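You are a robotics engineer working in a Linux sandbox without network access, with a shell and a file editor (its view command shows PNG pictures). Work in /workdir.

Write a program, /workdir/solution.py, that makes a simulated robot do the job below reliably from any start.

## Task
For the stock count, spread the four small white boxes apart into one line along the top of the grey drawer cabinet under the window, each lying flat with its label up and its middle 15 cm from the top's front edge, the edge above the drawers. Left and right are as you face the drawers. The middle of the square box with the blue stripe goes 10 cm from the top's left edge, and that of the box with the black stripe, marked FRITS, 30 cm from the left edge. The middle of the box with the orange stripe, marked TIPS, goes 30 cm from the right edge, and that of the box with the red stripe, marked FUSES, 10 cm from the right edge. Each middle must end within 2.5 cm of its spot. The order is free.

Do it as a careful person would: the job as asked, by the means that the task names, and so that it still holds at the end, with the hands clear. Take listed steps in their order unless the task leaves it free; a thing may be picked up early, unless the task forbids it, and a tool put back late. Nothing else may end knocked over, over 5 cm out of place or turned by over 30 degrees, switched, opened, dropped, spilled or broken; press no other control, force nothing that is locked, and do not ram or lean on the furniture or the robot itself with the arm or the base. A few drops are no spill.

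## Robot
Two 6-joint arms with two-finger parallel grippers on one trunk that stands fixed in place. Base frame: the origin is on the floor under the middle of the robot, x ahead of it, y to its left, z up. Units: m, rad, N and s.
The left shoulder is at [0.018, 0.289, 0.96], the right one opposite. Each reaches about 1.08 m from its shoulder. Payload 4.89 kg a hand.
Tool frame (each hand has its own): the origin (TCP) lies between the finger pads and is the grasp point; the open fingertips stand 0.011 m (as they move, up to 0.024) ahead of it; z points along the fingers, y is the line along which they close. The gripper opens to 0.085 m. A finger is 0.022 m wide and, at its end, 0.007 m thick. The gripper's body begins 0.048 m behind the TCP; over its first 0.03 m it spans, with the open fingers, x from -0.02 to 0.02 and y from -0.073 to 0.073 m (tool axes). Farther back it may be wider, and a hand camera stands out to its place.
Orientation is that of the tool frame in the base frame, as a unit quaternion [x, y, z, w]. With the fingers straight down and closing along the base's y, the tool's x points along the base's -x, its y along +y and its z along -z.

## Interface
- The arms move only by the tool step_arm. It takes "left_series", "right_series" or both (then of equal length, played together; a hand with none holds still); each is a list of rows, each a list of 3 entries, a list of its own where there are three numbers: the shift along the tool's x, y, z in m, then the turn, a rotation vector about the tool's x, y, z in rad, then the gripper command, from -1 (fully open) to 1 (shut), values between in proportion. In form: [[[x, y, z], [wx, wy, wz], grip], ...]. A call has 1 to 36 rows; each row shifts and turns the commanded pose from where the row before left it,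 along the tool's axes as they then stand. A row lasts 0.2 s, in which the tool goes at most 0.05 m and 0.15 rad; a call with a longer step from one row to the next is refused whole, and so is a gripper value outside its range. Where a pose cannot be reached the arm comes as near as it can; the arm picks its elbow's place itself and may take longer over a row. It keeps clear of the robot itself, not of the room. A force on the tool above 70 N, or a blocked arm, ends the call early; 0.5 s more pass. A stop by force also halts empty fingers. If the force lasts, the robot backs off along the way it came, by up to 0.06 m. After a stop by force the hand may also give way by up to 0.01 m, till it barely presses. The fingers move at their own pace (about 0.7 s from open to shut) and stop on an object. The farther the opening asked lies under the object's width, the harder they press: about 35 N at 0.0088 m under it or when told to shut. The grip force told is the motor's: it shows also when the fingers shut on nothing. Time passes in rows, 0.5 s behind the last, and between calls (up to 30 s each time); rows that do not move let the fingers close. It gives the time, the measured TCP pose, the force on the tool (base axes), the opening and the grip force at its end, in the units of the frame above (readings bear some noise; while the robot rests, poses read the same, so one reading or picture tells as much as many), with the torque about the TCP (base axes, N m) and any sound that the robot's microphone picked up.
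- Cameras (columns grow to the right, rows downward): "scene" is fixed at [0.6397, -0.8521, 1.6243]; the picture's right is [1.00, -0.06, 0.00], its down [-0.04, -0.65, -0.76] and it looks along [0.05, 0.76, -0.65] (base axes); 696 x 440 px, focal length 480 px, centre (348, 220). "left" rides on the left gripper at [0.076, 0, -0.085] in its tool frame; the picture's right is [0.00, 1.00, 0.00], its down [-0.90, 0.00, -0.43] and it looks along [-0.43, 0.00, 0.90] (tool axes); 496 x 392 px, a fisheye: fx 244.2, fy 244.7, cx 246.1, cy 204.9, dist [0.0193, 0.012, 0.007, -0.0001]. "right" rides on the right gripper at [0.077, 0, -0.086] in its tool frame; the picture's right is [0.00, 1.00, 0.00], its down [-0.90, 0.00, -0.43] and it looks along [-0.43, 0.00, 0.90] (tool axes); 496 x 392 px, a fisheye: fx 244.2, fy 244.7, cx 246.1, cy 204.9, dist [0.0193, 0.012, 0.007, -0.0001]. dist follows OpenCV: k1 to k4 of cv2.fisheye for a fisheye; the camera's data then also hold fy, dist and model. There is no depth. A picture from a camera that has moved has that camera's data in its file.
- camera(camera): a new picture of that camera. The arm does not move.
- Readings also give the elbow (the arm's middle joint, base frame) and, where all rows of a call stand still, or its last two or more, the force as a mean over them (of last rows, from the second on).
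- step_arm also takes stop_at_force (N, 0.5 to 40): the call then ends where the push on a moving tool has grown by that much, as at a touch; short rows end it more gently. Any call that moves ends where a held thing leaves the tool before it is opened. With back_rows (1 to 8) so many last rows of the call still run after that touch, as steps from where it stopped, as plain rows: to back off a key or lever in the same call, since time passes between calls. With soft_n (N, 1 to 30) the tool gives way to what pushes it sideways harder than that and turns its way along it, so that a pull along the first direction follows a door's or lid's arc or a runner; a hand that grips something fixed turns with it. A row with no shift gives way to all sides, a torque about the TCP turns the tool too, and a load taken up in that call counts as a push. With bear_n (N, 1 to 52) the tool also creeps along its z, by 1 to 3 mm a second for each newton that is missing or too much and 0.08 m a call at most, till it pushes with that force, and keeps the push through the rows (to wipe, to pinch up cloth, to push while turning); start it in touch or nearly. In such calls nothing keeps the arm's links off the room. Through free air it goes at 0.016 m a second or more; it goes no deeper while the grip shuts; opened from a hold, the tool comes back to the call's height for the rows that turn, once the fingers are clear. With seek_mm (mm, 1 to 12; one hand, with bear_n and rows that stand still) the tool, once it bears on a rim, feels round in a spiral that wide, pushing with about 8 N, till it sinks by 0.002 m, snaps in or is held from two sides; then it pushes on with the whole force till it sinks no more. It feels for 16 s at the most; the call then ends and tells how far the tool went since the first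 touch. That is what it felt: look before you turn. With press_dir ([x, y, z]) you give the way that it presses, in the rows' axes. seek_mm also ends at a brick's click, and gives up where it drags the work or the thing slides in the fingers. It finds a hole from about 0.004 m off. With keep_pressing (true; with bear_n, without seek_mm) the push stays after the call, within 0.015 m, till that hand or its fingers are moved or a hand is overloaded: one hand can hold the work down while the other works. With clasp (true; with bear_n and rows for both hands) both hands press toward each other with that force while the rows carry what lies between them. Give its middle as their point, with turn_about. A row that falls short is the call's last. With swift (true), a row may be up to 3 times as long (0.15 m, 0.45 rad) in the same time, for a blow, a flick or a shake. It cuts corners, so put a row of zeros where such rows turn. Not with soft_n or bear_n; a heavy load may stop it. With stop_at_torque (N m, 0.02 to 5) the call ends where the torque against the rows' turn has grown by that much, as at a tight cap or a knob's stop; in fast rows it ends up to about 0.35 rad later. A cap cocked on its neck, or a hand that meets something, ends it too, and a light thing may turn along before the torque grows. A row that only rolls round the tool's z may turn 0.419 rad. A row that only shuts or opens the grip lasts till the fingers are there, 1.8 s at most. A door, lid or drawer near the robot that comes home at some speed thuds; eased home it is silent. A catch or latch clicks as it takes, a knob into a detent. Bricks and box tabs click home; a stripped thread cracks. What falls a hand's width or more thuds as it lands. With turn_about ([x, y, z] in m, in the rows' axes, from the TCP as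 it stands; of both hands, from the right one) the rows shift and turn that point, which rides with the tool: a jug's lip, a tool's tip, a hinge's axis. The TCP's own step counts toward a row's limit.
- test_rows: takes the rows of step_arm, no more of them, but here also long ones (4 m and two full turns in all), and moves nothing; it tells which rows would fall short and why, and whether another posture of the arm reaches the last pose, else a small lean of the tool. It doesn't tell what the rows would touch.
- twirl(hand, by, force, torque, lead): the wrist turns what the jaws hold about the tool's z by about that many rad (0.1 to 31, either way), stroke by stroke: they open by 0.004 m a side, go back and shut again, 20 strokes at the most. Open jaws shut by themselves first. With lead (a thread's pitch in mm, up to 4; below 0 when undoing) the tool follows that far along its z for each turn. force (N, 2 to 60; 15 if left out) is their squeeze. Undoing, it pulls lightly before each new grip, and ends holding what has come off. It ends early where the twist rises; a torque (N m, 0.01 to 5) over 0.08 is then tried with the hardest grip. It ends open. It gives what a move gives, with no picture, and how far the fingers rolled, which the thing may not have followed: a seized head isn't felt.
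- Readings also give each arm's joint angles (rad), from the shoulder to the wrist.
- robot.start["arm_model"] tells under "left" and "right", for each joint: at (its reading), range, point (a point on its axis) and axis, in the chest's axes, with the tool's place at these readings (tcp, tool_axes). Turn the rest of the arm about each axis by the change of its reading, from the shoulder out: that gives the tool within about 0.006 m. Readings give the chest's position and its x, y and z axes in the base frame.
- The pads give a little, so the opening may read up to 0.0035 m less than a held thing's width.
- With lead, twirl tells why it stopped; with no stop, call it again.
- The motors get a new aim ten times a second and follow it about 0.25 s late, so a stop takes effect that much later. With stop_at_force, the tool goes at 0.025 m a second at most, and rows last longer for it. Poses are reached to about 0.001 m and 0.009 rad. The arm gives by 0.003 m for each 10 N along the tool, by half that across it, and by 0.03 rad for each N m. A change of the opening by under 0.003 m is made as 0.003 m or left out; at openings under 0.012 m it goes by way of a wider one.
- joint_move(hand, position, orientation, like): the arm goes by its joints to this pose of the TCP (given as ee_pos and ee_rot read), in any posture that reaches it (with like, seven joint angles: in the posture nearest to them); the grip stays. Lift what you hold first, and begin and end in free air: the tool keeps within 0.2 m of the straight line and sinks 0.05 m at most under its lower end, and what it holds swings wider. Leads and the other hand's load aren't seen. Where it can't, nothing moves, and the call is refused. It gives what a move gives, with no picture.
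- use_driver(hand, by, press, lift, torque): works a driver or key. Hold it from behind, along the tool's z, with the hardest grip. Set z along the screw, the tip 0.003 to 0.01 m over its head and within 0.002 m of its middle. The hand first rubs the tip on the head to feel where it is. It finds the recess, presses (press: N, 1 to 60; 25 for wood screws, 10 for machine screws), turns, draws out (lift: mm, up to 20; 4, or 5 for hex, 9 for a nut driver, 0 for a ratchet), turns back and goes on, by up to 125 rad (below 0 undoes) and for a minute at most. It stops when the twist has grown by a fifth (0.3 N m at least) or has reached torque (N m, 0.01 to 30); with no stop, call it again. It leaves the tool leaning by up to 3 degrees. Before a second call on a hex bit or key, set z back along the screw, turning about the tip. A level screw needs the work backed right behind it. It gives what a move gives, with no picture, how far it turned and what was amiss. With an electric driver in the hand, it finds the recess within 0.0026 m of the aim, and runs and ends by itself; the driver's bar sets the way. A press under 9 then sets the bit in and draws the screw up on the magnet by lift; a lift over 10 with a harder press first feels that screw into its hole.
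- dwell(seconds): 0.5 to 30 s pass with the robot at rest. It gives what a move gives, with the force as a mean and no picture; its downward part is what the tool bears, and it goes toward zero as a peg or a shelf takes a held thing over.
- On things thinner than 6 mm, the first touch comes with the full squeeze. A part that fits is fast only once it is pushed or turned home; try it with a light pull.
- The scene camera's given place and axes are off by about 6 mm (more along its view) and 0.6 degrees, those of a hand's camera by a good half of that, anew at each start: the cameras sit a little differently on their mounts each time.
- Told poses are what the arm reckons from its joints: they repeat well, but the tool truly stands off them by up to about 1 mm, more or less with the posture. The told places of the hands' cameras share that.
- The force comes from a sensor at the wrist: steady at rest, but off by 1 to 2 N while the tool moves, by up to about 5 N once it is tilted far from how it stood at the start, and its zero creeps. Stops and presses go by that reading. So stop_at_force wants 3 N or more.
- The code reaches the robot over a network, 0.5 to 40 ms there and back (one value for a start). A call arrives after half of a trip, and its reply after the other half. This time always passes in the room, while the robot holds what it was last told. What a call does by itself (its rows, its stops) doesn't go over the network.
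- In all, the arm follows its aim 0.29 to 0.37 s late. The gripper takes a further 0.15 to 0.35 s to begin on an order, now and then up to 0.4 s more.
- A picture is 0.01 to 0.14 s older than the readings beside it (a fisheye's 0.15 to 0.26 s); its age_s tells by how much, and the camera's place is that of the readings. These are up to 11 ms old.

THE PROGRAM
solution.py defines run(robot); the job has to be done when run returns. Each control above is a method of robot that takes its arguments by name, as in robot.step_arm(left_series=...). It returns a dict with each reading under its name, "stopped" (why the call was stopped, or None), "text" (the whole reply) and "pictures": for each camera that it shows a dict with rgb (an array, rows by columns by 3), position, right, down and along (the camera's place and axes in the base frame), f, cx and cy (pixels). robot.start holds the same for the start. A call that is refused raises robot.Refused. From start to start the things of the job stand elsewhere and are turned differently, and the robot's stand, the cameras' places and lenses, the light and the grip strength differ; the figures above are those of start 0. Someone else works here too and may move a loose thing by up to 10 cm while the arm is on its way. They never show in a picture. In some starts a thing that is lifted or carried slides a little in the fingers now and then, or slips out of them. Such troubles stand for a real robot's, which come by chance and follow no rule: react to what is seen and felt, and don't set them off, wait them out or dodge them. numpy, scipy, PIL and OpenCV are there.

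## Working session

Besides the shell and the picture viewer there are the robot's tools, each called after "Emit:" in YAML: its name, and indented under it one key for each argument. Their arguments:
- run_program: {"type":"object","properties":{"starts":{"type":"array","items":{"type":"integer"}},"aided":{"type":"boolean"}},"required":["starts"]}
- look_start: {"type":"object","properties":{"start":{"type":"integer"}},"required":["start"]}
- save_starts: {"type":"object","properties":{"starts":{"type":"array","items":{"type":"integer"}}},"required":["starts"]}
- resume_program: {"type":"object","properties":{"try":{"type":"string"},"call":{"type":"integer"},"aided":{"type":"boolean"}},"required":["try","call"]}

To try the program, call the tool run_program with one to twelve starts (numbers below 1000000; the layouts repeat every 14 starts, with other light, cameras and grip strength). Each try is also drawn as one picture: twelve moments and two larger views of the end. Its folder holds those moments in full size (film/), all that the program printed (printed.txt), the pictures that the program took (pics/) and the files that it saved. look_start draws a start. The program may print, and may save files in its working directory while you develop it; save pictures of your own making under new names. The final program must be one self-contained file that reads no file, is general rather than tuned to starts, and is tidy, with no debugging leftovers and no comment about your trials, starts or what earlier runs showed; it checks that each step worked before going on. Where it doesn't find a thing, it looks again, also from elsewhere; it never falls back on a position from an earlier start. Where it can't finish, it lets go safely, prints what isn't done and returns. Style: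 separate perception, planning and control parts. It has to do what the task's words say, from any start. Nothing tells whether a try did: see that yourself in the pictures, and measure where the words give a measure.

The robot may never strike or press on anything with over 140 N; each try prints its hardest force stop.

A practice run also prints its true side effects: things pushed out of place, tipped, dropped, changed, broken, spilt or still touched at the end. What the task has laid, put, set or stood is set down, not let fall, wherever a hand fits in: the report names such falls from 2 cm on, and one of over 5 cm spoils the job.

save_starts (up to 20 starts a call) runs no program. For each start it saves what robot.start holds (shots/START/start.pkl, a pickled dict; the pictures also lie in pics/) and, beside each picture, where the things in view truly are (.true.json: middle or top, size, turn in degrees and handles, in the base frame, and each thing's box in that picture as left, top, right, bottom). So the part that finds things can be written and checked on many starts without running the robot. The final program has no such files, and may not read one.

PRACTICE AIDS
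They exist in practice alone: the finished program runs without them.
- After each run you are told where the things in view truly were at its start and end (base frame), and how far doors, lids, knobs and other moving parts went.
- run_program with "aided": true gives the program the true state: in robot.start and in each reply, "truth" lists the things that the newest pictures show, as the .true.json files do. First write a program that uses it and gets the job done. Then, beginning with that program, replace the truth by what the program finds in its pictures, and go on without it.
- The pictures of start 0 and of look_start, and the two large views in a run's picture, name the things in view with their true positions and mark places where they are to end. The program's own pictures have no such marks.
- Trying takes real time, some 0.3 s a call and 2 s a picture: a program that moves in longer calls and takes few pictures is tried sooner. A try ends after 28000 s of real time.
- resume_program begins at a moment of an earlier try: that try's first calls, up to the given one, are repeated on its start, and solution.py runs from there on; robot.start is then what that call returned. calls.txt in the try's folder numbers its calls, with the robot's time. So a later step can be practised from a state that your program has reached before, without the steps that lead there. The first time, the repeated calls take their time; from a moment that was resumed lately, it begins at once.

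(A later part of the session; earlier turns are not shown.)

View /workdir/runs/014_start2002/film.png

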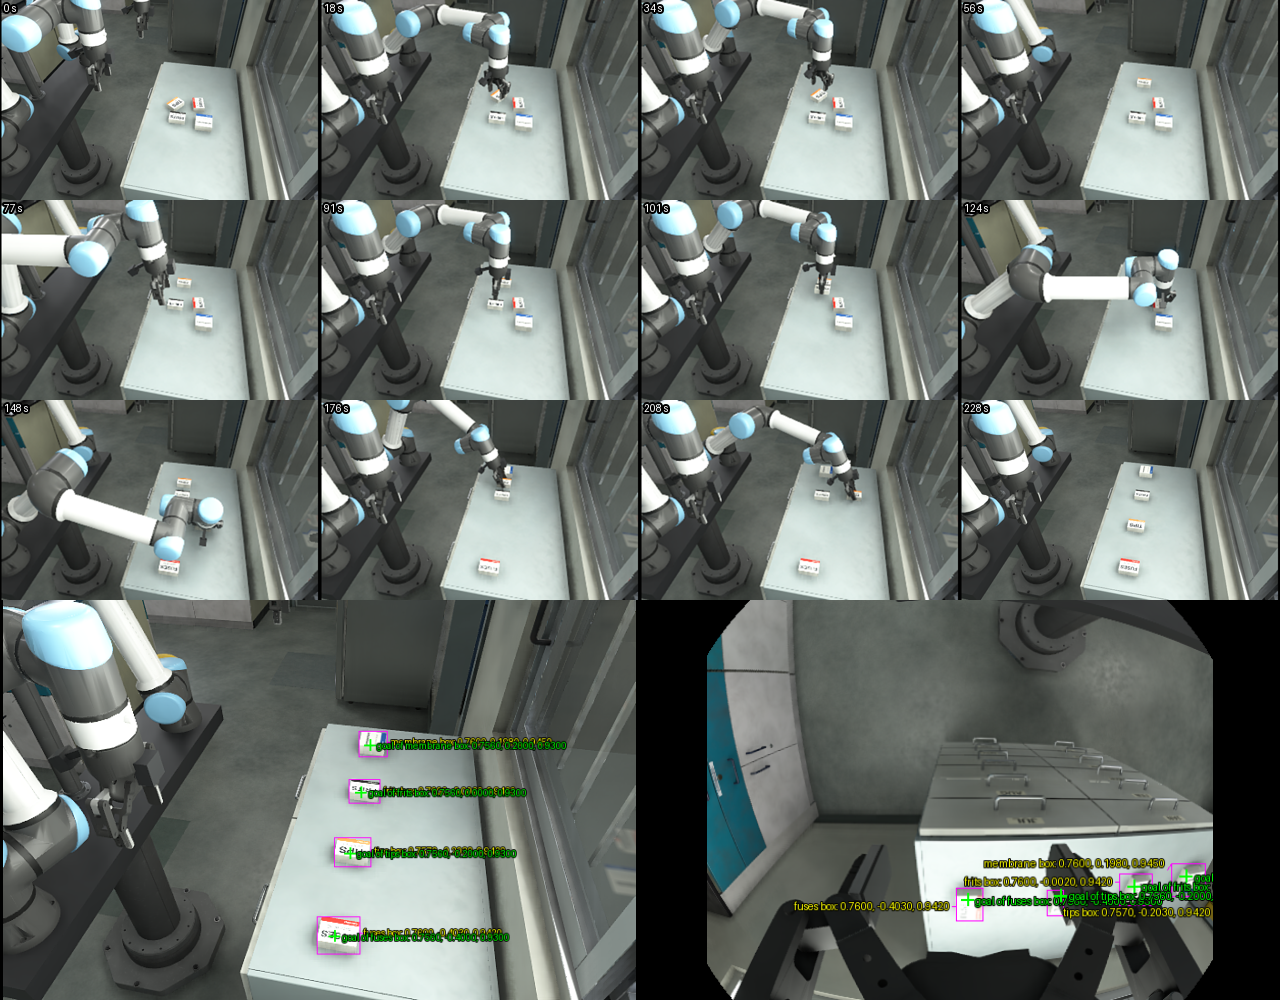

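Emit:
run_program:
  starts: [2013,2014,31007,31008,31009,31010,31011,31012,31013,31014,31015,31016]

```text
start 2013: the program ran to its end; ended at 273 s after 155 calls; force stops 0; side effects: none; picture: runs/015_start2013/film.png
truly, at the start (base frame, m): membrane box middle [0.878, -0.043, 0.945], turned -14.0 degrees; archive cabinet top top [0.816, 0.0, 0.93], turned -90.0 degrees; fuses box middle [0.871, 0.068, 0.942], turned 180.0 degrees; frits box middle [0.756, -0.022, 0.942], turned 180.0 degrees; tips box middle [0.756, 0.058, 0.942], turned 180.0 degrees; archive jan drawer middle [0.723, 0.197, 0.829], slid to 0.0 (shut 0.0, open 0.3)
truly, at the end (base frame, m): membrane box middle [0.759, 0.3, 0.945], turned 0.0 degrees; archive cabinet top top [0.816, 0.0, 0.93], turned -90.0 degrees; fuses box middle [0.758, -0.301, 0.942], turned -180.0 degrees; frits box middle [0.759, 0.099, 0.942], turned 180.0 degrees; tips box middle [0.758, -0.1, 0.942], turned 180.0 degrees
truly, parts that move: archive jan drawer slides from 0 (shut) to 300 (open) mm: 0 at the start, 0 to 0 on the way, 0 at the end; archive jul drawer slides from 0 (shut) to 300 (open) mm: 0 at the start, 0 to 0 on the way, 0 at the end; archive feb drawer slides from 0 (shut) to 300 (open) mm: 0 at the start, 0 to 0 on the way, 0 at the end; archive aug drawer slides from 0 (shut) to 300 (open) mm: 0 at the start, 0 to 0 on the way, 0 at the end; archive mar drawer slides from 0 (shut) to 300 (open) mm: 0 at the start, 0 to 0 on the way, 0 at the end; archive sep drawer slides from 0 (shut) to 300 (open) mm: 0 at the start, 0 to 0 on the way, 0 at the end
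TIPS: it slipped out of the fingers; looking again.
TIPS: it does not show where it was; looking again.
TIPS: it slipped out of the fingers; looking again.
FUSES: it slipped out of the fingers; looking again.
FUSES: it slipped out of the fingers; looking again.
MEMBRANES: it slipped out of the fingers; looking again.
TIPS: it slipped out of the fingers; looking again.
Done: MEMBRANES lies 0.1 cm from its spot.
Done: FRITS lies 0.1 cm from its spot.
Done: TIPS lies 0.1 cm from its spot.
Done: FUSES lies 0.1 cm from its spot.

start 2014: the program ran to its end; ended at 193 s after 106 calls; force stops 0; side effects: none; picture: runs/015_start2014/film.png
truly, at the start (base frame, m): membrane box middle [0.87, -0.056, 0.945], turned -89.0 degrees; archive cabinet top top [0.816, 0.0, 0.93], turned -90.0 degrees; fuses box middle [0.872, 0.043, 0.942], turned -25.0 degrees; frits box middle [0.739, -0.04, 0.942], turned 180.0 degrees; tips box middle [0.739, 0.04, 0.942], turned 180.0 degrees; archive jan drawer middle [0.723, 0.197, 0.829], slid to 0.0 (shut 0.0, open 0.3)
truly, at the end (base frame, m): membrane box middle [0.758, 0.298, 0.945], turned -90.0 degrees; archive cabinet top top [0.816, 0.0, 0.93], turned -90.0 degrees; fuses box middle [0.76, -0.303, 0.942], turned 0.0 degrees; frits box middle [0.76, 0.098, 0.942], turned 180.0 degrees; tips box middle [0.76, -0.101, 0.942], turned -179.0 degrees
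truly, parts that move: archive jan drawer slides from 0 (shut) to 300 (open) mm: 0 at the start, 0 to 0 on the way, 0 at the end; archive jul drawer slides from 0 (shut) to 300 (open) mm: 0 at the start, 0 to 0 on the way, 0 at the end; archive feb drawer slides from 0 (shut) to 300 (open) mm: 0 at the start, 0 to 0 on the way, 0 at the end; archive aug drawer slides from 0 (shut) to 300 (open) mm: 0 at the start, 0 to 0 on the way, 0 at the end; archive mar drawer slides from 0 (shut) to 300 (open) mm: 0 at the start, 0 to 0 on the way, 0 at the end; archive sep drawer slides from 0 (shut) to 300 (open) mm: 0 at the start, 0 to 0 on the way, 0 at the end
TIPS: it slipped out of the fingers; looking again.
TIPS: it slipped out of the fingers; looking again.
Done: MEMBRANES lies 0.1 cm from its spot.
Done: FRITS lies 0.1 cm from its spot.
Done: TIPS lies 0.0 cm from its spot.
Done: FUSES lies 0.1 cm from its spot.

start 31007: the program ran to its end; ended at 183 s after 100 calls; force stops 0; side effects: none; picture: runs/015_start31007/film.png
truly, at the start (base frame, m): membrane box middle [0.878, -0.043, 0.945], turned -14.0 degrees; archive cabinet top top [0.816, 0.0, 0.93], turned -90.0 degrees; fuses box middle [0.871, 0.068, 0.942], turned 180.0 degrees; frits box middle [0.756, -0.022, 0.942], turned 180.0 degrees; tips box middle [0.756, 0.058, 0.942], turned 180.0 degrees; archive jan drawer middle [0.723, 0.197, 0.829], slid to 0.0 (shut 0.0, open 0.3)
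truly, at the end (base frame, m): membrane box middle [0.761, 0.301, 0.945], turned 0.0 degrees; archive cabinet top top [0.816, 0.0, 0.93], turned -90.0 degrees; fuses box middle [0.759, -0.299, 0.942], turned 180.0 degrees; frits box middle [0.758, 0.102, 0.942], turned 179.0 degrees; tips box middle [0.757, -0.099, 0.942], turned 179.0 degrees
truly, parts that move: archive jan drawer slides from 0 (shut) to 300 (open) mm: 0 at the start, 0 to 0 on the way, 0 at the end; archive jul drawer slides from 0 (shut) to 300 (open) mm: 0 at the start, 0 to 0 on the way, 0 at the end; archive feb drawer slides from 0 (shut) to 300 (open) mm: 0 at the start, 0 to 0 on the way, 0 at the end; archive aug drawer slides from 0 (shut) to 300 (open) mm: 0 at the start, 0 to 0 on the way, 0 at the end; archive mar drawer slides from 0 (shut) to 300 (open) mm: 0 at the start, 0 to 0 on the way, 0 at the end; archive sep drawer slides from 0 (shut) to 300 (open) mm: 0 at the start, 0 to 0 on the way, 0 at the end
MEMBRANES: it slipped out of the fingers; looking again.
TIPS: it does not show where it was; looking again.
Done: MEMBRANES lies 0.2 cm from its spot.
Done: FRITS lies 0.1 cm from its spot.
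Done: TIPS lies 0.1 cm from its spot.
Done: FUSES lies 0.1 cm from its spot.

start 31008: the program ran to its end; ended at 160 s after 84 calls; force stops 0; side effects: none; picture: runs/015_start31008/film.png
truly, at the start (base frame, m): membrane box middle [0.87, -0.056, 0.945], turned -89.0 degrees; archive cabinet top top [0.816, 0.0, 0.93], turned -90.0 degrees; fuses box middle [0.872, 0.043, 0.942], turned -25.0 degrees; frits box middle [0.739, -0.04, 0.942], turned 180.0 degrees; tips box middle [0.739, 0.04, 0.942], turned 180.0 degrees; archive jul drawer middle [0.722, -0.197, 0.829], slid to 0.0 (shut 0.0, open 0.3); archive jan drawer middle [0.723, 0.197, 0.829], slid to 0.0 (shut 0.0, open 0.3)
truly, at the end (base frame, m): membrane box middle [0.758, 0.3, 0.945], turned -90.0 degrees; archive cabinet top top [0.816, 0.0, 0.93], turned -90.0 degrees; fuses box middle [0.763, -0.301, 0.942], turned -91.0 degrees; frits box middle [0.76, 0.1, 0.942], turned -180.0 degrees; tips box middle [0.76, -0.1, 0.942], turned 180.0 degrees
truly, parts that move: archive jul drawer slides from 0 (shut) to 300 (open) mm: 0 at the start, 0 to 0 on the way, 0 at the end; archive jan drawer slides from 0 (shut) to 300 (open) mm: 0 at the start, 0 to 0 on the way, 0 at the end; archive aug drawer slides from 0 (shut) to 300 (open) mm: 0 at the start, 0 to 0 on the way, 0 at the end; archive feb drawer slides from 0 (shut) to 300 (open) mm: 0 at the start, 0 to 0 on the way, 0 at the end; archive sep drawer slides from 0 (shut) to 300 (open) mm: 0 at the start, 0 to 0 on the way, 0 at the end; archive mar drawer slides from 0 (shut) to 300 (open) mm: 0 at the start, 0 to 0 on the way, 0 at the end
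FUSES: it does not show where it was; looking again.
Done: MEMBRANES lies 0.0 cm from its spot.
Done: FRITS lies 0.2 cm from its spot.
Done: TIPS lies 0.1 cm from its spot.
Done: FUSES lies 0.3 cm from its spot.

start 31009: the program ran to its end; ended at 222 s after 124 calls; force stops 0; side effects: none; picture: runs/015_start31009/film.png
truly, at the start (base frame, m): membrane box middle [0.856, -0.15, 0.945], turned -180.0 degrees; archive cabinet top top [0.816, -0.1, 0.93], turned -90.0 degrees; fuses box middle [0.875, -0.058, 0.942], turned 95.0 degrees; frits box middle [0.758, -0.156, 0.942], turned 158.0 degrees; tips box middle [0.741, -0.06, 0.942], turned -180.0 degrees; archive jan drawer middle [0.722, 0.097, 0.829], slid to 0.0 (shut 0.0, open 0.3); archive jul drawer middle [0.722, -0.297, 0.829], slid to 0.0 (shut 0.0, open 0.3)
truly, at the end (base frame, m): membrane box middle [0.758, 0.2, 0.945], turned 180.0 degrees; archive cabinet top top [0.816, -0.1, 0.93], turned -90.0 degrees; fuses box middle [0.76, -0.399, 0.942], turned 0.0 degrees; frits box middle [0.758, 0.001, 0.942], turned -179.0 degrees; tips box middle [0.759, -0.2, 0.942], turned 180.0 degrees
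truly, parts that move: archive jan drawer slides from 0 (shut) to 300 (open) mm: 0 at the start, 0 to 0 on the way, 0 at the end; archive jul drawer slides from 0 (shut) to 300 (open) mm: 0 at the start, 0 to 0 on the way, 0 at the end; archive feb drawer slides from 0 (shut) to 300 (open) mm: 0 at the start, 0 to 0 on the way, 0 at the end; archive aug drawer slides from 0 (shut) to 300 (open) mm: 0 at the start, 0 to 0 on the way, 0 at the end; archive mar drawer slides from 0 (shut) to 300 (open) mm: 0 at the start, 0 to 0 on the way, 0 at the end; archive sep drawer slides from 0 (shut) to 300 (open) mm: 0 at the start, 0 to 0 on the way, 0 at the end
TIPS: it slipped out of the fingers; looking again.
TIPS: it slipped out of the fingers; looking again.
FUSES: it slipped out of the fingers; looking again.
Done: MEMBRANES lies 0.2 cm from its spot.
Done: FRITS lies 0.0 cm from its spot.
Done: TIPS lies 0.1 cm from its spot.
Done: FUSES lies 0.1 cm from its spot.

start 31010: the program ran to its end; ended at 217 s after 117 calls; force stops 0; side effects: none; picture: runs/015_start31010/film.png
truly, at the start (base frame, m): membrane box middle [0.871, -0.165, 0.945], turned 180.0 degrees; archive cabinet top top [0.816, -0.1, 0.93], turned -90.0 degrees; fuses box middle [0.841, -0.054, 0.942], turned -80.0 degrees; frits box middle [0.756, -0.155, 0.942], turned 180.0 degrees; tips box middle [0.736, -0.072, 0.942], turned -126.0 degrees; archive jul drawer middle [0.722, -0.297, 0.829], slid to 0.0 (shut 0.0, open 0.3)
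truly, at the end (base frame, m): membrane box middle [0.76, 0.199, 0.945], turned 90.0 degrees; archive cabinet top top [0.816, -0.1, 0.93], turned -90.0 degrees; fuses box middle [0.76, -0.4, 0.942], turned -180.0 degrees; frits box middle [0.759, -0.002, 0.942], turned 180.0 degrees; tips box middle [0.759, -0.2, 0.942], turned -180.0 degrees
truly, parts that move: archive jul drawer slides from 0 (shut) to 300 (open) mm: 0 at the start, 0 to 0 on the way, 0 at the end; archive jan drawer slides from 0 (shut) to 300 (open) mm: 0 at the start, 0 to 0 on the way, 0 at the end; archive feb drawer slides from 0 (shut) to 300 (open) mm: 0 at the start, 0 to 0 on the way, 0 at the end; archive aug drawer slides from 0 (shut) to 300 (open) mm: 0 at the start, 0 to 0 on the way, 0 at the end; archive mar drawer slides from 0 (shut) to 300 (open) mm: 0 at the start, 0 to 0 on the way, 0 at the end; archive sep drawer slides from 0 (shut) to 300 (open) mm: 0 at the start, 0 to 0 on the way, 0 at the end
TIPS: it does not show where it was; looking again.
MEMBRANES: it slipped out of the fingers; looking again.
TIPS: it slipped out of the fingers; looking again.
Done: MEMBRANES lies 0.0 cm from its spot.
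Done: FRITS lies 0.1 cm from its spot.
Done: TIPS lies 0.0 cm from its spot.
Done: FUSES lies 0.0 cm from its spot.

start 31011: the program ran to its end; ended at 195 s after 106 calls; force stops 0; side effects: none; picture: runs/015_start31011/film.png
truly, at the start (base frame, m): membrane box middle [0.843, -0.062, 0.945], turned 152.0 degrees; archive cabinet top top [0.816, 0.0, 0.93], turned -90.0 degrees; fuses box middle [0.87, 0.051, 0.942], turned 120.0 degrees; frits box middle [0.738, -0.04, 0.942], turned 180.0 degrees; tips box middle [0.738, 0.04, 0.942], turned 180.0 degrees; archive jan drawer middle [0.723, 0.197, 0.829], slid to 0.0 (shut 0.0, open 0.3); archive jul drawer middle [0.722, -0.197, 0.829], slid to 0.0 (shut 0.0, open 0.3)
truly, at the end (base frame, m): membrane box middle [0.758, 0.301, 0.945], turned -180.0 degrees; archive cabinet top top [0.816, 0.0, 0.93], turned -90.0 degrees; fuses box middle [0.76, -0.3, 0.942], turned 90.0 degrees; frits box middle [0.759, 0.101, 0.942], turned 180.0 degrees; tips box middle [0.76, -0.099, 0.942], turned -180.0 degrees
truly, parts that move: archive jan drawer slides from 0 (shut) to 300 (open) mm: 0 at the start, 0 to 0 on the way, 0 at the end; archive jul drawer slides from 0 (shut) to 300 (open) mm: 0 at the start, 0 to 0 on the way, 0 at the end; archive feb drawer slides from 0 (shut) to 300 (open) mm: 0 at the start, 0 to 0 on the way, 0 at the end; archive aug drawer slides from 0 (shut) to 300 (open) mm: 0 at the start, 0 to 0 on the way, 0 at the end
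TIPS: it slipped out of the fingers; looking again.
TIPS: it slipped out of the fingers; looking again.
Done: MEMBRANES lies 0.1 cm from its spot.
Done: FRITS lies 0.1 cm from its spot.
Done: TIPS lies 0.0 cm from its spot.
Done: FUSES lies 0.5 cm from its spot.

start 31012: the program ran to its end; ended at 247 s after 139 calls; force stops 0; side effects: none; picture: runs/015_start31012/film.png
truly, at the start (base frame, m): membrane box middle [0.915, -0.116, 0.945], turned 153.0 degrees; archive cabinet top top [0.866, -0.05, 0.93], turned -90.0 degrees; fuses box middle [0.918, 0.004, 0.942], turned -94.0 degrees; frits box middle [0.795, -0.098, 0.942], turned 108.0 degrees; tips box middle [0.826, -0.01, 0.942], turned 180.0 degrees; archive jan drawer middle [0.773, 0.147, 0.829], slid to 0.0 (shut 0.0, open 0.3)
truly, at the end (base frame, m): membrane box middle [0.808, 0.25, 0.945], turned -180.0 degrees; archive cabinet top top [0.866, -0.05, 0.93], turned -90.0 degrees; fuses box middle [0.811, -0.349, 0.942], turned -180.0 degrees; frits box middle [0.81, 0.051, 0.942], turned -180.0 degrees; tips box middle [0.812, -0.149, 0.942], turned -180.0 degrees
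truly, parts that move: archive jan drawer slides from 0 (shut) to 300 (open) mm: 0 at the start, 0 to 0 on the way, 0 at the end; archive jul drawer slides from 0 (shut) to 300 (open) mm: 0 at the start, 0 to 0 on the way, 0 at the end; archive aug drawer slides from 0 (shut) to 300 (open) mm: 0 at the start, 0 to 0 on the way, 0 at the end; archive feb drawer slides from 0 (shut) to 300 (open) mm: 0 at the start, 0 to 0 on the way, 0 at the end; archive sep drawer slides from 0 (shut) to 300 (open) mm: 0 at the start, 0 to 0 on the way, 0 at the end; archive mar drawer slides from 0 (shut) to 300 (open) mm: 0 at the start, 0 to 0 on the way, 0 at the end
TIPS: it does not show between the fingers; looking again.
MEMBRANES: it slipped out of the fingers; looking again.
FUSES: it slipped out of the fingers; looking again.
FUSES: it slipped out of the fingers; looking again.
FRITS: it slipped out of the fingers; looking again.
Done: MEMBRANES lies 0.2 cm from its spot.
Done: FRITS lies 0.1 cm from its spot.
Done: TIPS lies 0.3 cm from its spot.
Done: FUSES lies 0.1 cm from its spot.

start 31013: the program ran to its end; ended at 143 s after 76 calls; force stops 0; side effects: none; picture: runs/015_start31013/film.png
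truly, at the start (base frame, m): membrane box middle [0.912, -0.112, 0.945], turned -9.0 degrees; archive cabinet top top [0.866, -0.05, 0.93], turned -90.0 degrees; fuses box middle [0.929, -0.003, 0.942], turned 74.0 degrees; frits box middle [0.794, -0.09, 0.942], turned 180.0 degrees; tips box middle [0.794, -0.01, 0.942], turned 180.0 degrees; archive jul drawer middle [0.772, -0.247, 0.829], slid to 0.0 (shut 0.0, open 0.3)
truly, at the end (base frame, m): membrane box middle [0.809, 0.25, 0.945], turned 0.0 degrees; archive cabinet top top [0.866, -0.05, 0.93], turned -90.0 degrees; fuses box middle [0.806, -0.35, 0.942], turned 0.0 degrees; frits box middle [0.808, 0.049, 0.942], turned -180.0 degrees; tips box middle [0.808, -0.15, 0.942], turned 180.0 degrees
truly, parts that move: archive jul drawer slides from 0 (shut) to 300 (open) mm: 0 at the start, 0 to 0 on the way, 0 at the end; archive jan drawer slides from 0 (shut) to 300 (open) mm: 0 at the start, 0 to 0 on the way, 0 at the end; archive feb drawer slides from 0 (shut) to 300 (open) mm: 0 at the start, 0 to 0 on the way, 0 at the end; archive aug drawer slides from 0 (shut) to 300 (open) mm: 0 at the start, 0 to 0 on the way, 0 at the end; archive mar drawer slides from 0 (shut) to 300 (open) mm: 0 at the start, 0 to 0 on the way, 0 at the end; archive sep drawer slides from 0 (shut) to 300 (open) mm: 0 at the start, 0 to 0 on the way, 0 at the end
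Done: MEMBRANES lies 0.1 cm from its spot.
Done: FRITS lies 0.1 cm from its spot.
Done: TIPS lies 0.0 cm from its spot.
Done: FUSES lies 0.1 cm from its spot.

start 31014: the program ran to its end; ended at 152 s after 80 calls; force stops 0; side effects: none; picture: runs/015_start31014/film.png
truly, at the start (base frame, m): membrane box middle [0.921, -0.081, 0.945], turned 180.0 degrees; archive cabinet top top [0.866, -0.05, 0.93], turned -90.0 degrees; fuses box middle [0.921, 0.019, 0.942], turned 180.0 degrees; frits box middle [0.797, -0.085, 0.942], turned -164.0 degrees; tips box middle [0.806, 0.009, 0.942], turned 180.0 degrees; archive jan drawer middle [0.773, 0.147, 0.829], slid to 0.0 (shut 0.0, open 0.3); archive jul drawer middle [0.772, -0.247, 0.829], slid to 0.0 (shut 0.0, open 0.3)
truly, at the end (base frame, m): membrane box middle [0.811, 0.25, 0.945], turned -150.0 degrees; archive cabinet top top [0.866, -0.05, 0.93], turned -90.0 degrees; fuses box middle [0.809, -0.351, 0.942], turned -180.0 degrees; frits box middle [0.809, 0.049, 0.942], turned 0.0 degrees; tips box middle [0.809, -0.151, 0.942], turned 180.0 degrees
truly, parts that move: archive jan drawer slides from 0 (shut) to 300 (open) mm: 0 at the start, 0 to 0 on the way, 0 at the end; archive jul drawer slides from 0 (shut) to 300 (open) mm: 0 at the start, 0 to 0 on the way, 0 at the end; archive aug drawer slides from 0 (shut) to 300 (open) mm: 0 at the start, 0 to 0 on the way, 0 at the end; archive feb drawer slides from 0 (shut) to 300 (open) mm: 0 at the start, 0 to 0 on the way, 0 at the end; archive sep drawer slides from 0 (shut) to 300 (open) mm: 0 at the start, 0 to 0 on the way, 0 at the end; archive mar drawer slides from 0 (shut) to 300 (open) mm: 0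 at the start, 0 to 0 on the way, 0 at the end
FRITS: it slipped out of the fingers; looking again.
Done: MEMBRANES lies 0.3 cm from its spot.
Done: FRITS lies 0.3 cm from its spot.
Done: TIPS lies 0.0 cm from its spot.
Done: FUSES lies 0.8 cm from its spot.

start 31015: the program ran to its end; ended at 154 s after 80 calls; force stops 0; side effects: none; picture: runs/015_start31015/film.png
truly, at the start (base frame, m): membrane box middle [0.929, -0.086, 0.945], turned -23.0 degrees; archive cabinet top top [0.866, -0.05, 0.93], turned -90.0 degrees; fuses box middle [0.906, 0.0, 0.942], turned 180.0 degrees; frits box middle [0.791, -0.09, 0.942], turned 180.0 degrees; tips box middle [0.81, -0.01, 0.942], turned 166.0 degrees; archive jan drawer middle [0.773, 0.147, 0.829], slid to 0.0 (shut 0.0, open 0.3)
truly, at the end (base frame, m): membrane box middle [0.808, 0.249, 0.945], turned 1.0 degrees; archive cabinet top top [0.866, -0.05, 0.93], turned -90.0 degrees; fuses box middle [0.807, -0.346, 0.942], turned -179.0 degrees; frits box middle [0.809, 0.05, 0.942], turned -180.0 degrees; tips box middle [0.808, -0.151, 0.942], turned -180.0 degrees
truly, parts that move: archive jan drawer slides from 0 (shut) to 300 (open) mm: 0 at the start, 0 to 0 on the way, 0 at the end; archive jul drawer slides from 0 (shut) to 300 (open) mm: 0 at the start, 0 to 0 on the way, 0 at the end; archive feb drawer slides from 0 (shut) to 300 (open) mm: 0 at the start, 0 to 0 on the way, 0 at the end; archive aug drawer slides from 0 (shut) to 300 (open) mm: 0 at the start, 0 to 0 on the way, 0 at the end; archive mar drawer slides from 0 (shut) to 300 (open) mm: 0 at the start, 0 to 0 on the way, 0 at the end; archive sep drawer slides from 0 (shut) to 300 (open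) mm: 0 at the start, 0 to 0 on the way, 0 at the end
FUSES: it slipped out of the fingers; looking again.
Done: MEMBRANES lies 0.1 cm from its spot.
Done: FRITS lies 0.2 cm from its spot.
Done: TIPS lies 0.2 cm from its spot.
Done: FUSES lies 0.1 cm from its spot.

start 31016: the program ran to its end; ended at 155 s after 86 calls; force stops 0; side effects: none; picture: runs/015_start31016/film.png
truly, at the start (base frame, m): membrane box middle [0.859, -0.145, 0.945], turned 173.0 degrees; archive cabinet top top [0.816, -0.1, 0.93], turned -90.0 degrees; fuses box middle [0.876, -0.051, 0.942], turned -16.0 degrees; frits box middle [0.756, -0.156, 0.942], turned -180.0 degrees; tips box middle [0.762, -0.059, 0.942], turned 37.0 degrees; archive jul drawer middle [0.722, -0.297, 0.829], slid to 0.0 (shut 0.0, open 0.3)
truly, at the end (base frame, m): membrane box middle [0.758, 0.198, 0.945], turned -179.0 degrees; archive cabinet top top [0.816, -0.1, 0.93], turned -90.0 degrees; fuses box middle [0.761, -0.401, 0.942], turned 0.0 degrees; frits box middle [0.759, -0.001, 0.942], turned 180.0 degrees; tips box middle [0.759, -0.202, 0.942], turned 0.0 degrees
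truly, parts that move: archive jul drawer slides from 0 (shut) to 300 (open) mm: 0 at the start, 0 to 0 on the way, 0 at the end; archive jan drawer slides from 0 (shut) to 300 (open) mm: 0 at the start, 0 to 0 on the way, 0 at the end; archive aug drawer slides from 0 (shut) to 300 (open) mm: 0 at the start, 0 to 0 on the way, 0 at the end; archive feb drawer slides from 0 (shut) to 300 (open) mm: 0 at the start, 0 to 0 on the way, 0 at the end; archive sep drawer slides from 0 (shut) to 300 (open) mm: 0 at the start, 0 to 0 on the way, 0 at the end; archive mar drawer slides from 0 (shut) to 300 (open) mm: 0 at the start, 0 to 0 on the way, 0 at the end
FRITS: it does not show between the fingers; looking again.
Done: MEMBRANES lies 0.1 cm from its spot.
Done: FRITS lies 0.1 cm from its spot.
Done: TIPS lies 0.1 cm from its spot.
Done: FUSES lies 0.1 cm from its spot.
```

Emit:
run_program:
  starts: [550001,550002,550003,550004,550005,550006,550007,550008,550009,550010,550011,550012]

```text
start 550001: the program ran to its end; ended at 155 s after 84 calls; force stops 0; side effects: none; picture: runs/016_start550001/film.png
truly, at the start (base frame, m): membrane box middle [0.878, -0.043, 0.945], turned -14.0 degrees; archive cabinet top top [0.816, 0.0, 0.93], turned -90.0 degrees; fuses box middle [0.871, 0.068, 0.942], turned -180.0 degrees; frits box middle [0.756, -0.022, 0.942], turned -180.0 degrees; tips box middle [0.756, 0.058, 0.942], turned -180.0 degrees; archive jan drawer middle [0.722, 0.197, 0.829], slid to 0.0 (shut 0.0, open 0.3)
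truly, at the end (base frame, m): membrane box middle [0.76, 0.301, 0.945], turned 0.0 degrees; archive cabinet top top [0.816, 0.0, 0.93], turned -90.0 degrees; fuses box middle [0.76, -0.298, 0.942], turned -179.0 degrees; frits box middle [0.76, 0.102, 0.942], turned 179.0 degrees; tips box middle [0.76, -0.098, 0.942], turned 180.0 degrees
truly, parts that move: archive jan drawer slides from 0 (shut) to 300 (open) mm: 0 at the start, 0 to 0 on the way, 0 at the end; archive jul drawer slides from 0 (shut) to 300 (open) mm: 0 at the start, 0 to 0 on the way, 0 at the end; archive feb drawer slides from 0 (shut) to 300 (open) mm: 0 at the start, 0 to 0 on the way, 0 at the end; archive aug drawer slides from 0 (shut) to 300 (open) mm: 0 at the start, 0 to 0 on the way, 0 at the end; archive mar drawer slides from 0 (shut) to 300 (open) mm: 0 at the start, 0 to 0 on the way, 0 at the end; archive sep drawer slides from 0 (shut) to 300 (open) mm: 0 at the start, 0 to 0 on the way, 0 at the end
MEMBRANES: it does not show where it was; looking again.
Done: MEMBRANES lies 0.0 cm from its spot.
Done: FRITS lies 0.1 cm from its spot.
Done: TIPS lies 0.0 cm from its spot.
Done: FUSES lies 0.1 cm from its spot.

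start 550002: the program ran to its end; ended at 142 s after 76 calls; force stops 0; side effects: none; picture: runs/016_start550002/film.png
truly, at the start (base frame, m): membrane box middle [0.87, -0.056, 0.945], turned -89.0 degrees; archive cabinet top top [0.816, 0.0, 0.93], turned -90.0 degrees; fuses box middle [0.872, 0.043, 0.942], turned -25.0 degrees; frits box middle [0.739, -0.04, 0.942], turned 180.0 degrees; tips box middle [0.739, 0.04, 0.942], turned 180.0 degrees; archive jan drawer middle [0.723, 0.197, 0.829], slid to 0.0 (shut 0.0, open 0.3); archive jul drawer middle [0.722, -0.197, 0.829], slid to 0.0 (shut 0.0, open 0.3)
truly, at the end (base frame, m): membrane box middle [0.758, 0.3, 0.945], turned -90.0 degrees; archive cabinet top top [0.816, 0.0, 0.93], turned -90.0 degrees; fuses box middle [0.76, -0.3, 0.942], turned 0.0 degrees; frits box middle [0.757, 0.1, 0.942], turned 179.0 degrees; tips box middle [0.758, -0.1, 0.942], turned -180.0 degrees
truly, parts that move: archive jan drawer slides from 0 (shut) to 300 (open) mm: 0 at the start, 0 to 0 on the way, 0 at the end; archive jul drawer slides from 0 (shut) to 300 (open) mm: 0 at the start, 0 to 0 on the way, 0 at the end; archive aug drawer slides from 0 (shut) to 300 (open) mm: 0 at the start, 0 to 0 on the way, 0 at the end; archive feb drawer slides from 0 (shut) to 300 (open) mm: 0 at the start, 0 to 0 on the way, 0 at the end; archive sep drawer slides from 0 (shut) to 300 (open) mm: 0 at the start, 0 to 0 on the way, 0 at the end; archive mar drawer slides from 0 (shut) to 300 (open) mm: 0 at the start, 0 to 0 on the way, 0 at the end
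Done: MEMBRANES lies 0.1 cm from its spot.
Done: FRITS lies 0.2 cm from its spot.
Done: TIPS lies 0.1 cm from its spot.
Done: FUSES lies 0.1 cm from its spot.

start 550003: the program ran to its end; ended at 167 s after 89 calls; force stops 0; side effects: none; picture: runs/016_start550003/film.png
truly, at the start (base frame, m): membrane box middle [0.856, -0.15, 0.945], turned 180.0 degrees; archive cabinet top top [0.816, -0.1, 0.93], turned -90.0 degrees; fuses box middle [0.875, -0.058, 0.942], turned 95.0 degrees; frits box middle [0.758, -0.156, 0.942], turned 158.0 degrees; tips box middle [0.741, -0.06, 0.942], turned 180.0 degrees; archive jul drawer middle [0.722, -0.297, 0.829], slid to 0.0 (shut 0.0, open 0.3)
truly, at the end (base frame, m): membrane box middle [0.759, 0.204, 0.945], turned 180.0 degrees; archive cabinet top top [0.816, -0.1, 0.93], turned -90.0 degrees; fuses box middle [0.76, -0.397, 0.942], turned 0.0 degrees; frits box middle [0.762, 0.004, 0.942], turned 180.0 degrees; tips box middle [0.759, -0.196, 0.942], turned -180.0 degrees
truly, parts that move: archive jul drawer slides from 0 (shut) to 300 (open) mm: 0 at the start, 0 to 0 on the way, 0 at the end; archive jan drawer slides from 0 (shut) to 300 (open) mm: 0 at the start, 0 to 0 on the way, 0 at the end; archive feb drawer slides from 0 (shut) to 300 (open) mm: 0 at the start, 0 to 0 on the way, 0 at the end; archive aug drawer slides from 0 (shut) to 300 (open) mm: 0 at the start, 0 to 0 on the way, 0 at the end; archive mar drawer slides from 0 (shut) to 300 (open) mm: 0 at the start, 0 to 0 on the way, 0 at the end; archive sep drawer slides from 0 (shut) to 300 (open) mm: 0 at the start, 0 to 0 on the way, 0 at the end
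FRITS: it does not show between the fingers; looking again.
Done: MEMBRANES lies 0.1 cm from its spot.
Done: FRITS lies 0.2 cm from its spot.
Done: TIPS lies 0.1 cm from its spot.
Done: FUSES lies 0.1 cm from its spot.

start 550004: the program ran to its end; ended at 176 s after 94 calls; force stops 0; side effects: none; picture: runs/016_start550004/film.png
truly, at the start (base frame, m): membrane box middle [0.871, -0.165, 0.945], turned 180.0 degrees; archive cabinet top top [0.816, -0.1, 0.93], turned -90.0 degrees; fuses box middle [0.841, -0.054, 0.942], turned -80.0 degrees; frits box middle [0.756, -0.155, 0.942], turned 180.0 degrees; tips box middle [0.736, -0.072, 0.942], turned -126.0 degrees; archive jul drawer middle [0.722, -0.297, 0.829], slid to 0.0 (shut 0.0, open 0.3)
truly, at the end (base frame, m): membrane box middle [0.76, 0.2, 0.945], turned 90.0 degrees; archive cabinet top top [0.816, -0.1, 0.93], turned -90.0 degrees; fuses box middle [0.758, -0.4, 0.942], turned 180.0 degrees; frits box middle [0.76, -0.001, 0.942], turned 180.0 degrees; tips box middle [0.759, -0.2, 0.942], turned -179.0 degrees
truly, parts that move: archive jul drawer slides from 0 (shut) to 300 (open) mm: 0 at the start, 0 to 0 on the way, 0 at the end; archive jan drawer slides from 0 (shut) to 300 (open) mm: 0 at the start, 0 to 0 on the way, 0 at the end; archive feb drawer slides from 0 (shut) to 300 (open) mm: 0 at the start, 0 to 0 on the way, 0 at the end; archive aug drawer slides from 0 (shut) to 300 (open) mm: 0 at the start, 0 to 0 on the way, 0 at the end; archive mar drawer slides from 0 (shut) to 300 (open) mm: 0 at the start, 0 to 0 on the way, 0 at the end; archive sep drawer slides from 0 (shut) to 300 (open) mm: 0 at the start, 0 to 0 on the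 way, 0 at the end
FRITS: it slipped out of the fingers; looking again.
Done: MEMBRANES lies 0.1 cm from its spot.
Done: FRITS lies 0.1 cm from its spot.
Done: TIPS lies 0.1 cm from its spot.
Done: FUSES lies 0.1 cm from its spot.

start 550005: the program ran to its end; ended at 144 s after 76 calls; force stops 0; side effects: none; picture: runs/016_start550005/film.png
truly, at the start (base frame, m): membrane box middle [0.843, -0.062, 0.945], turned 152.0 degrees; archive cabinet top top [0.816, 0.0, 0.93], turned -90.0 degrees; fuses box middle [0.87, 0.051, 0.942], turned 120.0 degrees; frits box middle [0.738, -0.04, 0.942], turned 180.0 degrees; tips box middle [0.738, 0.04, 0.942], turned 180.0 degrees
truly, at the end (base frame, m): membrane box middle [0.759, 0.3, 0.945], turned 180.0 degrees; archive cabinet top top [0.816, 0.0, 0.93], turned -90.0 degrees; fuses box middle [0.758, -0.3, 0.942], turned 90.0 degrees; frits box middle [0.759, 0.1, 0.942], turned -180.0 degrees; tips box middle [0.758, -0.099, 0.942], turned -180.0 degrees
truly, parts that move: archive jan drawer slides from 0 (shut) to 300 (open) mm: 0 at the start, 0 to 0 on the way, 0 at the end; archive jul drawer slides from 0 (shut) to 300 (open) mm: 0 at the start, 0 to 0 on the way, 0 at the end; archive feb drawer slides from 0 (shut) to 300 (open) mm: 0 at the start, 0 to 0 on the way, 0 at the end; archive aug drawer slides from 0 (shut) to 300 (open) mm: 0 at the start, 0 to 0 on the way, 0 at the end; archive mar drawer slides from 0 (shut) to 300 (open) mm: 0 at the start, 0 to 0 on the way, 0 at the end; archive sep drawer slides from 0 (shut) to 300 (open) mm: 0 at the start, 0 to 0 on the way, 0 at the end
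Done: MEMBRANES lies 0.1 cm from its spot.
Done: FRITS lies 0.1 cm from its spot.
Done: TIPS lies 0.1 cm from its spot.
Done: FUSES lies 0.0 cm from its spot.

start 550006: the program ran to its end; ended at 187 s after 99 calls; force stops 0; side effects: none; picture: runs/016_start550006/film.png
truly, at the start (base frame, m): membrane box middle [0.915, -0.116, 0.945], turned 153.0 degrees; archive cabinet top top [0.866, -0.05, 0.93], turned -90.0 degrees; fuses box middle [0.918, 0.004, 0.942], turned -94.0 degrees; frits box middle [0.795, -0.098, 0.942], turned 108.0 degrees; tips box middle [0.826, -0.01, 0.942], turned 180.0 degrees; archive jul drawer middle [0.772, -0.247, 0.829], slid to 0.0 (shut 0.0, open 0.3)
truly, at the end (base frame, m): membrane box middle [0.808, 0.25, 0.945], turned -180.0 degrees; archive cabinet top top [0.866, -0.05, 0.93], turned -90.0 degrees; fuses box middle [0.811, -0.351, 0.942], turned -90.0 degrees; frits box middle [0.81, 0.051, 0.942], turned 180.0 degrees; tips box middle [0.81, -0.15, 0.942], turned -180.0 degrees
truly, parts that move: archive jul drawer slides from 0 (shut) to 300 (open) mm: 0 at the start, 0 to 0 on the way, 0 at the end; archive jan drawer slides from 0 (shut) to 300 (open) mm: 0 at the start, 0 to 0 on the way, 0 at the end; archive aug drawer slides from 0 (shut) to 300 (open) mm: 0 at the start, 0 to 0 on the way, 0 at the end; archive feb drawer slides from 0 (shut) to 300 (open) mm: 0 at the start, 0 to 0 on the way, 0 at the end; archive sep drawer slides from 0 (shut) to 300 (open) mm: 0 at the start, 0 to 0 on the way, 0 at the end; archive mar drawer slides from 0 (shut) to 300 (open) mm: 0 at the start, 0 to 0 on the way, 0 at the end
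FRITS: it slipped out of the fingers; looking again.
FRITS: it does not show where it was; looking again.
Done: MEMBRANES lies 0.2 cm from its spot.
Done: FRITS lies 0.1 cm from its spot.
Done: TIPS lies 0.2 cm from its spot.
Done: FUSES lies 0.2 cm from its spot.

start 550007: the program ran to its end; ended at 128 s after 74 calls; force stops 0; side effects: none; picture: runs/016_start550007/film.png
truly, at the start (base frame, m): membrane box middle [0.912, -0.112, 0.945], turned -9.0 degrees; archive cabinet top top [0.866, -0.05, 0.93], turned -90.0 degrees; fuses box middle [0.929, -0.003, 0.942], turned 74.0 degrees; frits box middle [0.794, -0.09, 0.942], turned 180.0 degrees; tips box middle [0.794, -0.01, 0.942], turned 180.0 degrees; archive jan drawer middle [0.773, 0.147, 0.829], slid to 0.0 (shut 0.0, open 0.3); archive jul drawer middle [0.772, -0.247, 0.829], slid to 0.0 (shut 0.0, open 0.3)
truly, at the end (base frame, m): membrane box middle [0.81, 0.25, 0.945], turned 30.0 degrees; archive cabinet top top [0.866, -0.05, 0.93], turned -90.0 degrees; fuses box middle [0.814, -0.351, 0.942], turned 0.0 degrees; frits box middle [0.808, 0.049, 0.942], turned -180.0 degrees; tips box middle [0.81, -0.151, 0.942], turned -180.0 degrees
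truly, parts that move: archive jan drawer slides from 0 (shut) to 300 (open) mm: 0 at the start, 0 to 0 on the way, 0 at the end; archive jul drawer slides from 0 (shut) to 300 (open) mm: 0 at the start, 0 to 0 on the way, 0 at the end; archive aug drawer slides from 0 (shut) to 300 (open) mm: 0 at the start, 0 to 0 on the way, 0 at the end; archive feb drawer slides from 0 (shut) to 300 (open) mm: 0 at the start, 0 to 0 on the way, 0 at the end; archive sep drawer slides from 0 (shut) to 300 (open) mm: 0 at the start, 0 to 0 on the way, 0 at the end; archive mar drawer slides from 0 (shut) to 300 (open) mm: 0 at the start, 0 to 0 on the way, 0 at the end
Done: MEMBRANES lies 0.1 cm from its spot.
Done: FRITS lies 0.1 cm from its spot.
Done: TIPS lies 0.1 cm from its spot.
Done: FUSES lies 0.5 cm from its spot.

start 550008: the program ran to its end; ended at 221 s after 122 calls; force stops 0; side effects: none; picture: runs/016_start550008/film.png
truly, at the start (base frame, m): membrane box middle [0.921, -0.081, 0.945], turned 180.0 degrees; archive cabinet top top [0.866, -0.05, 0.93], turned -90.0 degrees; fuses box middle [0.921, 0.019, 0.942], turned 180.0 degrees; frits box middle [0.797, -0.085, 0.942], turned -164.0 degrees; tips box middle [0.806, 0.009, 0.942], turned 180.0 degrees; archive jan drawer middle [0.773, 0.147, 0.829], slid to 0.0 (shut 0.0, open 0.3)
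truly, at the end (base frame, m): membrane box middle [0.811, 0.251, 0.945], turned -150.0 degrees; archive cabinet top top [0.866, -0.05, 0.93], turned -90.0 degrees; fuses box middle [0.81, -0.35, 0.942], turned -180.0 degrees; frits box middle [0.808, 0.049, 0.942], turned 180.0 degrees; tips box middle [0.808, -0.151, 0.942], turned 180.0 degrees
truly, parts that move: archive jan drawer slides from 0 (shut) to 300 (open) mm: 0 at the start, 0 to 0 on the way, 0 at the end; archive jul drawer slides from 0 (shut) to 300 (open) mm: 0 at the start, 0 to 0 on the way, 0 at the end; archive aug drawer slides from 0 (shut) to 300 (open) mm: 0 at the start, 0 to 0 on the way, 0 at the end; archive feb drawer slides from 0 (shut) to 300 (open) mm: 0 at the start, 0 to 0 on the way, 0 at the end; archive sep drawer slides from 0 (shut) to 300 (open) mm: 0 at the start, 0 to 0 on the way, 0 at the end; archive mar drawer slides from 0 (shut) to 300 (open) mm: 0 at the start, 0 to 0 on the way, 0 at the end
MEMBRANES: it does not show where it was; looking again.
FRITS: it slipped out of the fingers; looking again.
MEMBRANES: it slipped out of the fingers; looking again.
Done: MEMBRANES lies 0.2 cm from its spot.
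Done: FRITS lies 0.1 cm from its spot.
Done: TIPS lies 0.1 cm from its spot.
Done: FUSES lies 0.3 cm from its spot.

start 550009: the program ran to its end; ended at 162 s after 88 calls; force stops 0; side effects: none; picture: runs/016_start550009/film.png
truly, at the start (base frame, m): membrane box middle [0.929, -0.086, 0.945], turned -23.0 degrees; archive cabinet top top [0.866, -0.05, 0.93], turned -90.0 degrees; fuses box middle [0.906, 0.0, 0.942], turned 180.0 degrees; frits box middle [0.791, -0.09, 0.942], turned 180.0 degrees; tips box middle [0.81, -0.01, 0.942], turned 166.0 degrees; archive jan drawer middle [0.773, 0.147, 0.829], slid to 0.0 (shut 0.0, open 0.3)
truly, at the end (base frame, m): membrane box middle [0.81, 0.251, 0.945], turned 1.0 degrees; archive cabinet top top [0.866, -0.05, 0.93], turned -90.0 degrees; fuses box middle [0.811, -0.349, 0.942], turned -179.0 degrees; frits box middle [0.809, 0.05, 0.942], turned -180.0 degrees; tips box middle [0.81, -0.149, 0.942], turned 180.0 degrees
truly, parts that move: archive jan drawer slides from 0 (shut) to 300 (open) mm: 0 at the start, 0 to 0 on the way, 0 at the end; archive jul drawer slides from 0 (shut) to 300 (open) mm: 0 at the start, 0 to 0 on the way, 0 at the end; archive feb drawer slides from 0 (shut) to 300 (open) mm: 0 at the start, 0 to 0 on the way, 0 at the end; archive aug drawer slides from 0 (shut) to 300 (open) mm: 0 at the start, 0 to 0 on the way, 0 at the end; archive mar drawer slides from 0 (shut) to 300 (open) mm: 0 at the start, 0 to 0 on the way, 0 at the end; archive sep drawer slides from 0 (shut) to 300 (open) mm: 0 at the start, 0 to 0 on the way, 0 at the end
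TIPS: it does not show between the fingers; looking again.
Done: MEMBRANES lies 0.3 cm from its spot.
Done: FRITS lies 0.2 cm from its spot.
Done: TIPS lies 0.1 cm from its spot.
Done: FUSES lies 0.0 cm from its spot.

start 550010: the program ran to its end; ended at 132 s after 74 calls; force stops 0; side effects: none; picture: runs/016_start550010/film.png
truly, at the start (base frame, m): membrane box middle [0.859, -0.145, 0.945], turned 173.0 degrees; archive cabinet top top [0.816, -0.1, 0.93], turned -90.0 degrees; fuses box middle [0.876, -0.051, 0.942], turned -16.0 degrees; frits box middle [0.756, -0.156, 0.942], turned 180.0 degrees; tips box middle [0.762, -0.059, 0.942], turned 37.0 degrees; archive jul drawer middle [0.722, -0.297, 0.829], slid to 0.0 (shut 0.0, open 0.3); archive jan drawer middle [0.722, 0.097, 0.829], slid to 0.0 (shut 0.0, open 0.3)
truly, at the end (base frame, m): membrane box middle [0.76, 0.205, 0.945], turned -179.0 degrees; archive cabinet top top [0.816, -0.1, 0.93], turned -90.0 degrees; fuses box middle [0.755, -0.395, 0.942], turned 0.0 degrees; frits box middle [0.76, 0.005, 0.942], turned 180.0 degrees; tips box middle [0.758, -0.194, 0.942], turned 0.0 degrees
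truly, parts that move: archive jul drawer slides from 0 (shut) to 300 (open) mm: 0 at the start, 0 to 0 on the way, 0 at the end; archive jan drawer slides from 0 (shut) to 300 (open) mm: 0 at the start, 0 to 0 on the way, 0 at the end; archive aug drawer slides from 0 (shut) to 300 (open) mm: 0 at the start, 0 to 0 on the way, 0 at the end; archive feb drawer slides from 0 (shut) to 300 (open) mm: 0 at the start, 0 to 0 on the way, 0 at the end; archive sep drawer slides from 0 (shut) to 300 (open) mm: 0 at the start, 0 to 0 on the way, 0 at the end; archive mar drawer slides from 0 (shut) to 300 (open) mm: 0 at the start, 0 to 0 on the way, 0 at the end
Done: MEMBRANES lies 0.0 cm from its spot.
Done: FRITS lies 0.1 cm from its spot.
Done: TIPS lies 0.2 cm from its spot.
Done: FUSES lies 0.4 cm from its spot.

start 550011: the program ran to its end; ended at 156 s after 83 calls; force stops 0; side effects: none; picture: runs/016_start550011/film.png
truly, at the start (base frame, m): membrane box middle [0.885, -0.045, 0.945], turned -157.0 degrees; archive cabinet top top [0.816, 0.0, 0.93], turned -90.0 degrees; fuses box middle [0.871, 0.063, 0.942], turned -180.0 degrees; frits box middle [0.756, -0.046, 0.942], turned 117.0 degrees; tips box middle [0.771, 0.052, 0.942], turned -139.0 degrees; archive jan drawer middle [0.722, 0.197, 0.829], slid to 0.0 (shut 0.0, open 0.3)
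truly, at the end (base frame, m): membrane box middle [0.761, 0.304, 0.945], turned -90.0 degrees; archive cabinet top top [0.816, 0.0, 0.93], turned -90.0 degrees; fuses box middle [0.758, -0.295, 0.942], turned 150.0 degrees; frits box middle [0.761, 0.104, 0.942], turned 180.0 degrees; tips box middle [0.759, -0.096, 0.942], turned -180.0 degrees
truly, parts that move: archive jan drawer slides from 0 (shut) to 300 (open) mm: 0 at the start, 0 to 0 on the way, 0 at the end; archive jul drawer slides from 0 (shut) to 300 (open) mm: 0 at the start, 0 to 0 on the way, 0 at the end; archive feb drawer slides from 0 (shut) to 300 (open) mm: 0 at the start, 0 to 0 on the way, 0 at the end; archive aug drawer slides from 0 (shut) to 300 (open) mm: 0 at the start, 0 to 0 on the way, 0 at the end; archive mar drawer slides from 0 (shut) to 300 (open) mm: 0 at the start, 0 to 0 on the way, 0 at the end; archive sep drawer slides from 0 (shut) to 300 (open) mm: 0 at the start, 0 to 0 on the way, 0 at the end
FUSES: it does not show where it was; looking again.
Done: MEMBRANES lies 0.1 cm from its spot.
Done: FRITS lies 0.2 cm from its spot.
Done: TIPS lies 0.1 cm from its spot.
Done: FUSES lies 0.1 cm from its spot.

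start 550012: the program ran to its end; ended at 170 s after 92 calls; force stops 0; side effects: none; picture: runs/016_start550012/film.png
truly, at the start (base frame, m): membrane box middle [0.862, -0.064, 0.945], turned 7.0 degrees; archive cabinet top top [0.816, 0.0, 0.93], turned -90.0 degrees; fuses box middle [0.891, 0.037, 0.942], turned 118.0 degrees; frits box middle [0.756, -0.04, 0.942], turned 180.0 degrees; tips box middle [0.756, 0.04, 0.942], turned 180.0 degrees; archive jul drawer middle [0.722, -0.197, 0.829], slid to 0.0 (shut 0.0, open 0.3); archive jan drawer middle [0.723, 0.197, 0.829], slid to 0.0 (shut 0.0, open 0.3)
truly, at the end (base frame, m): membrane box middle [0.762, 0.301, 0.945], turned 0.0 degrees; archive cabinet top top [0.816, 0.0, 0.93], turned -90.0 degrees; fuses box middle [0.761, -0.299, 0.942], turned 90.0 degrees; frits box middle [0.76, 0.102, 0.942], turned 180.0 degrees; tips box middle [0.76, -0.099, 0.942], turned 180.0 degrees
truly, parts that move: archive jul drawer slides from 0 (shut) to 300 (open) mm: 0 at the start, 0 to 0 on the way, 0 at the end; archive jan drawer slides from 0 (shut) to 300 (open) mm: 0 at the start, 0 to 0 on the way, 0 at the end; archive aug drawer slides from 0 (shut) to 300 (open) mm: 0 at the start, 0 to 0 on the way, 0 at the end; archive feb drawer slides from 0 (shut) to 300 (open) mm: 0 at the start, 0 to 0 on the way, 0 at the end; archive sep drawer slides from 0 (shut) to 300 (open) mm: 0 at the start, 0 to 0 on the way, 0 at the end; archive mar drawer slides from 0 (shut) to 300 (open) mm: 0 at the start, 0 to 0 on the way, 0 at the end
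FRITS: it slipped out of the fingers; looking again.
Done: MEMBRANES lies 0.1 cm from its spot.
Done: FRITS lies 0.1 cm from its spot.
Done: TIPS lies 0.1 cm from its spot.
Done: FUSES lies 0.1 cm from its spot.
```

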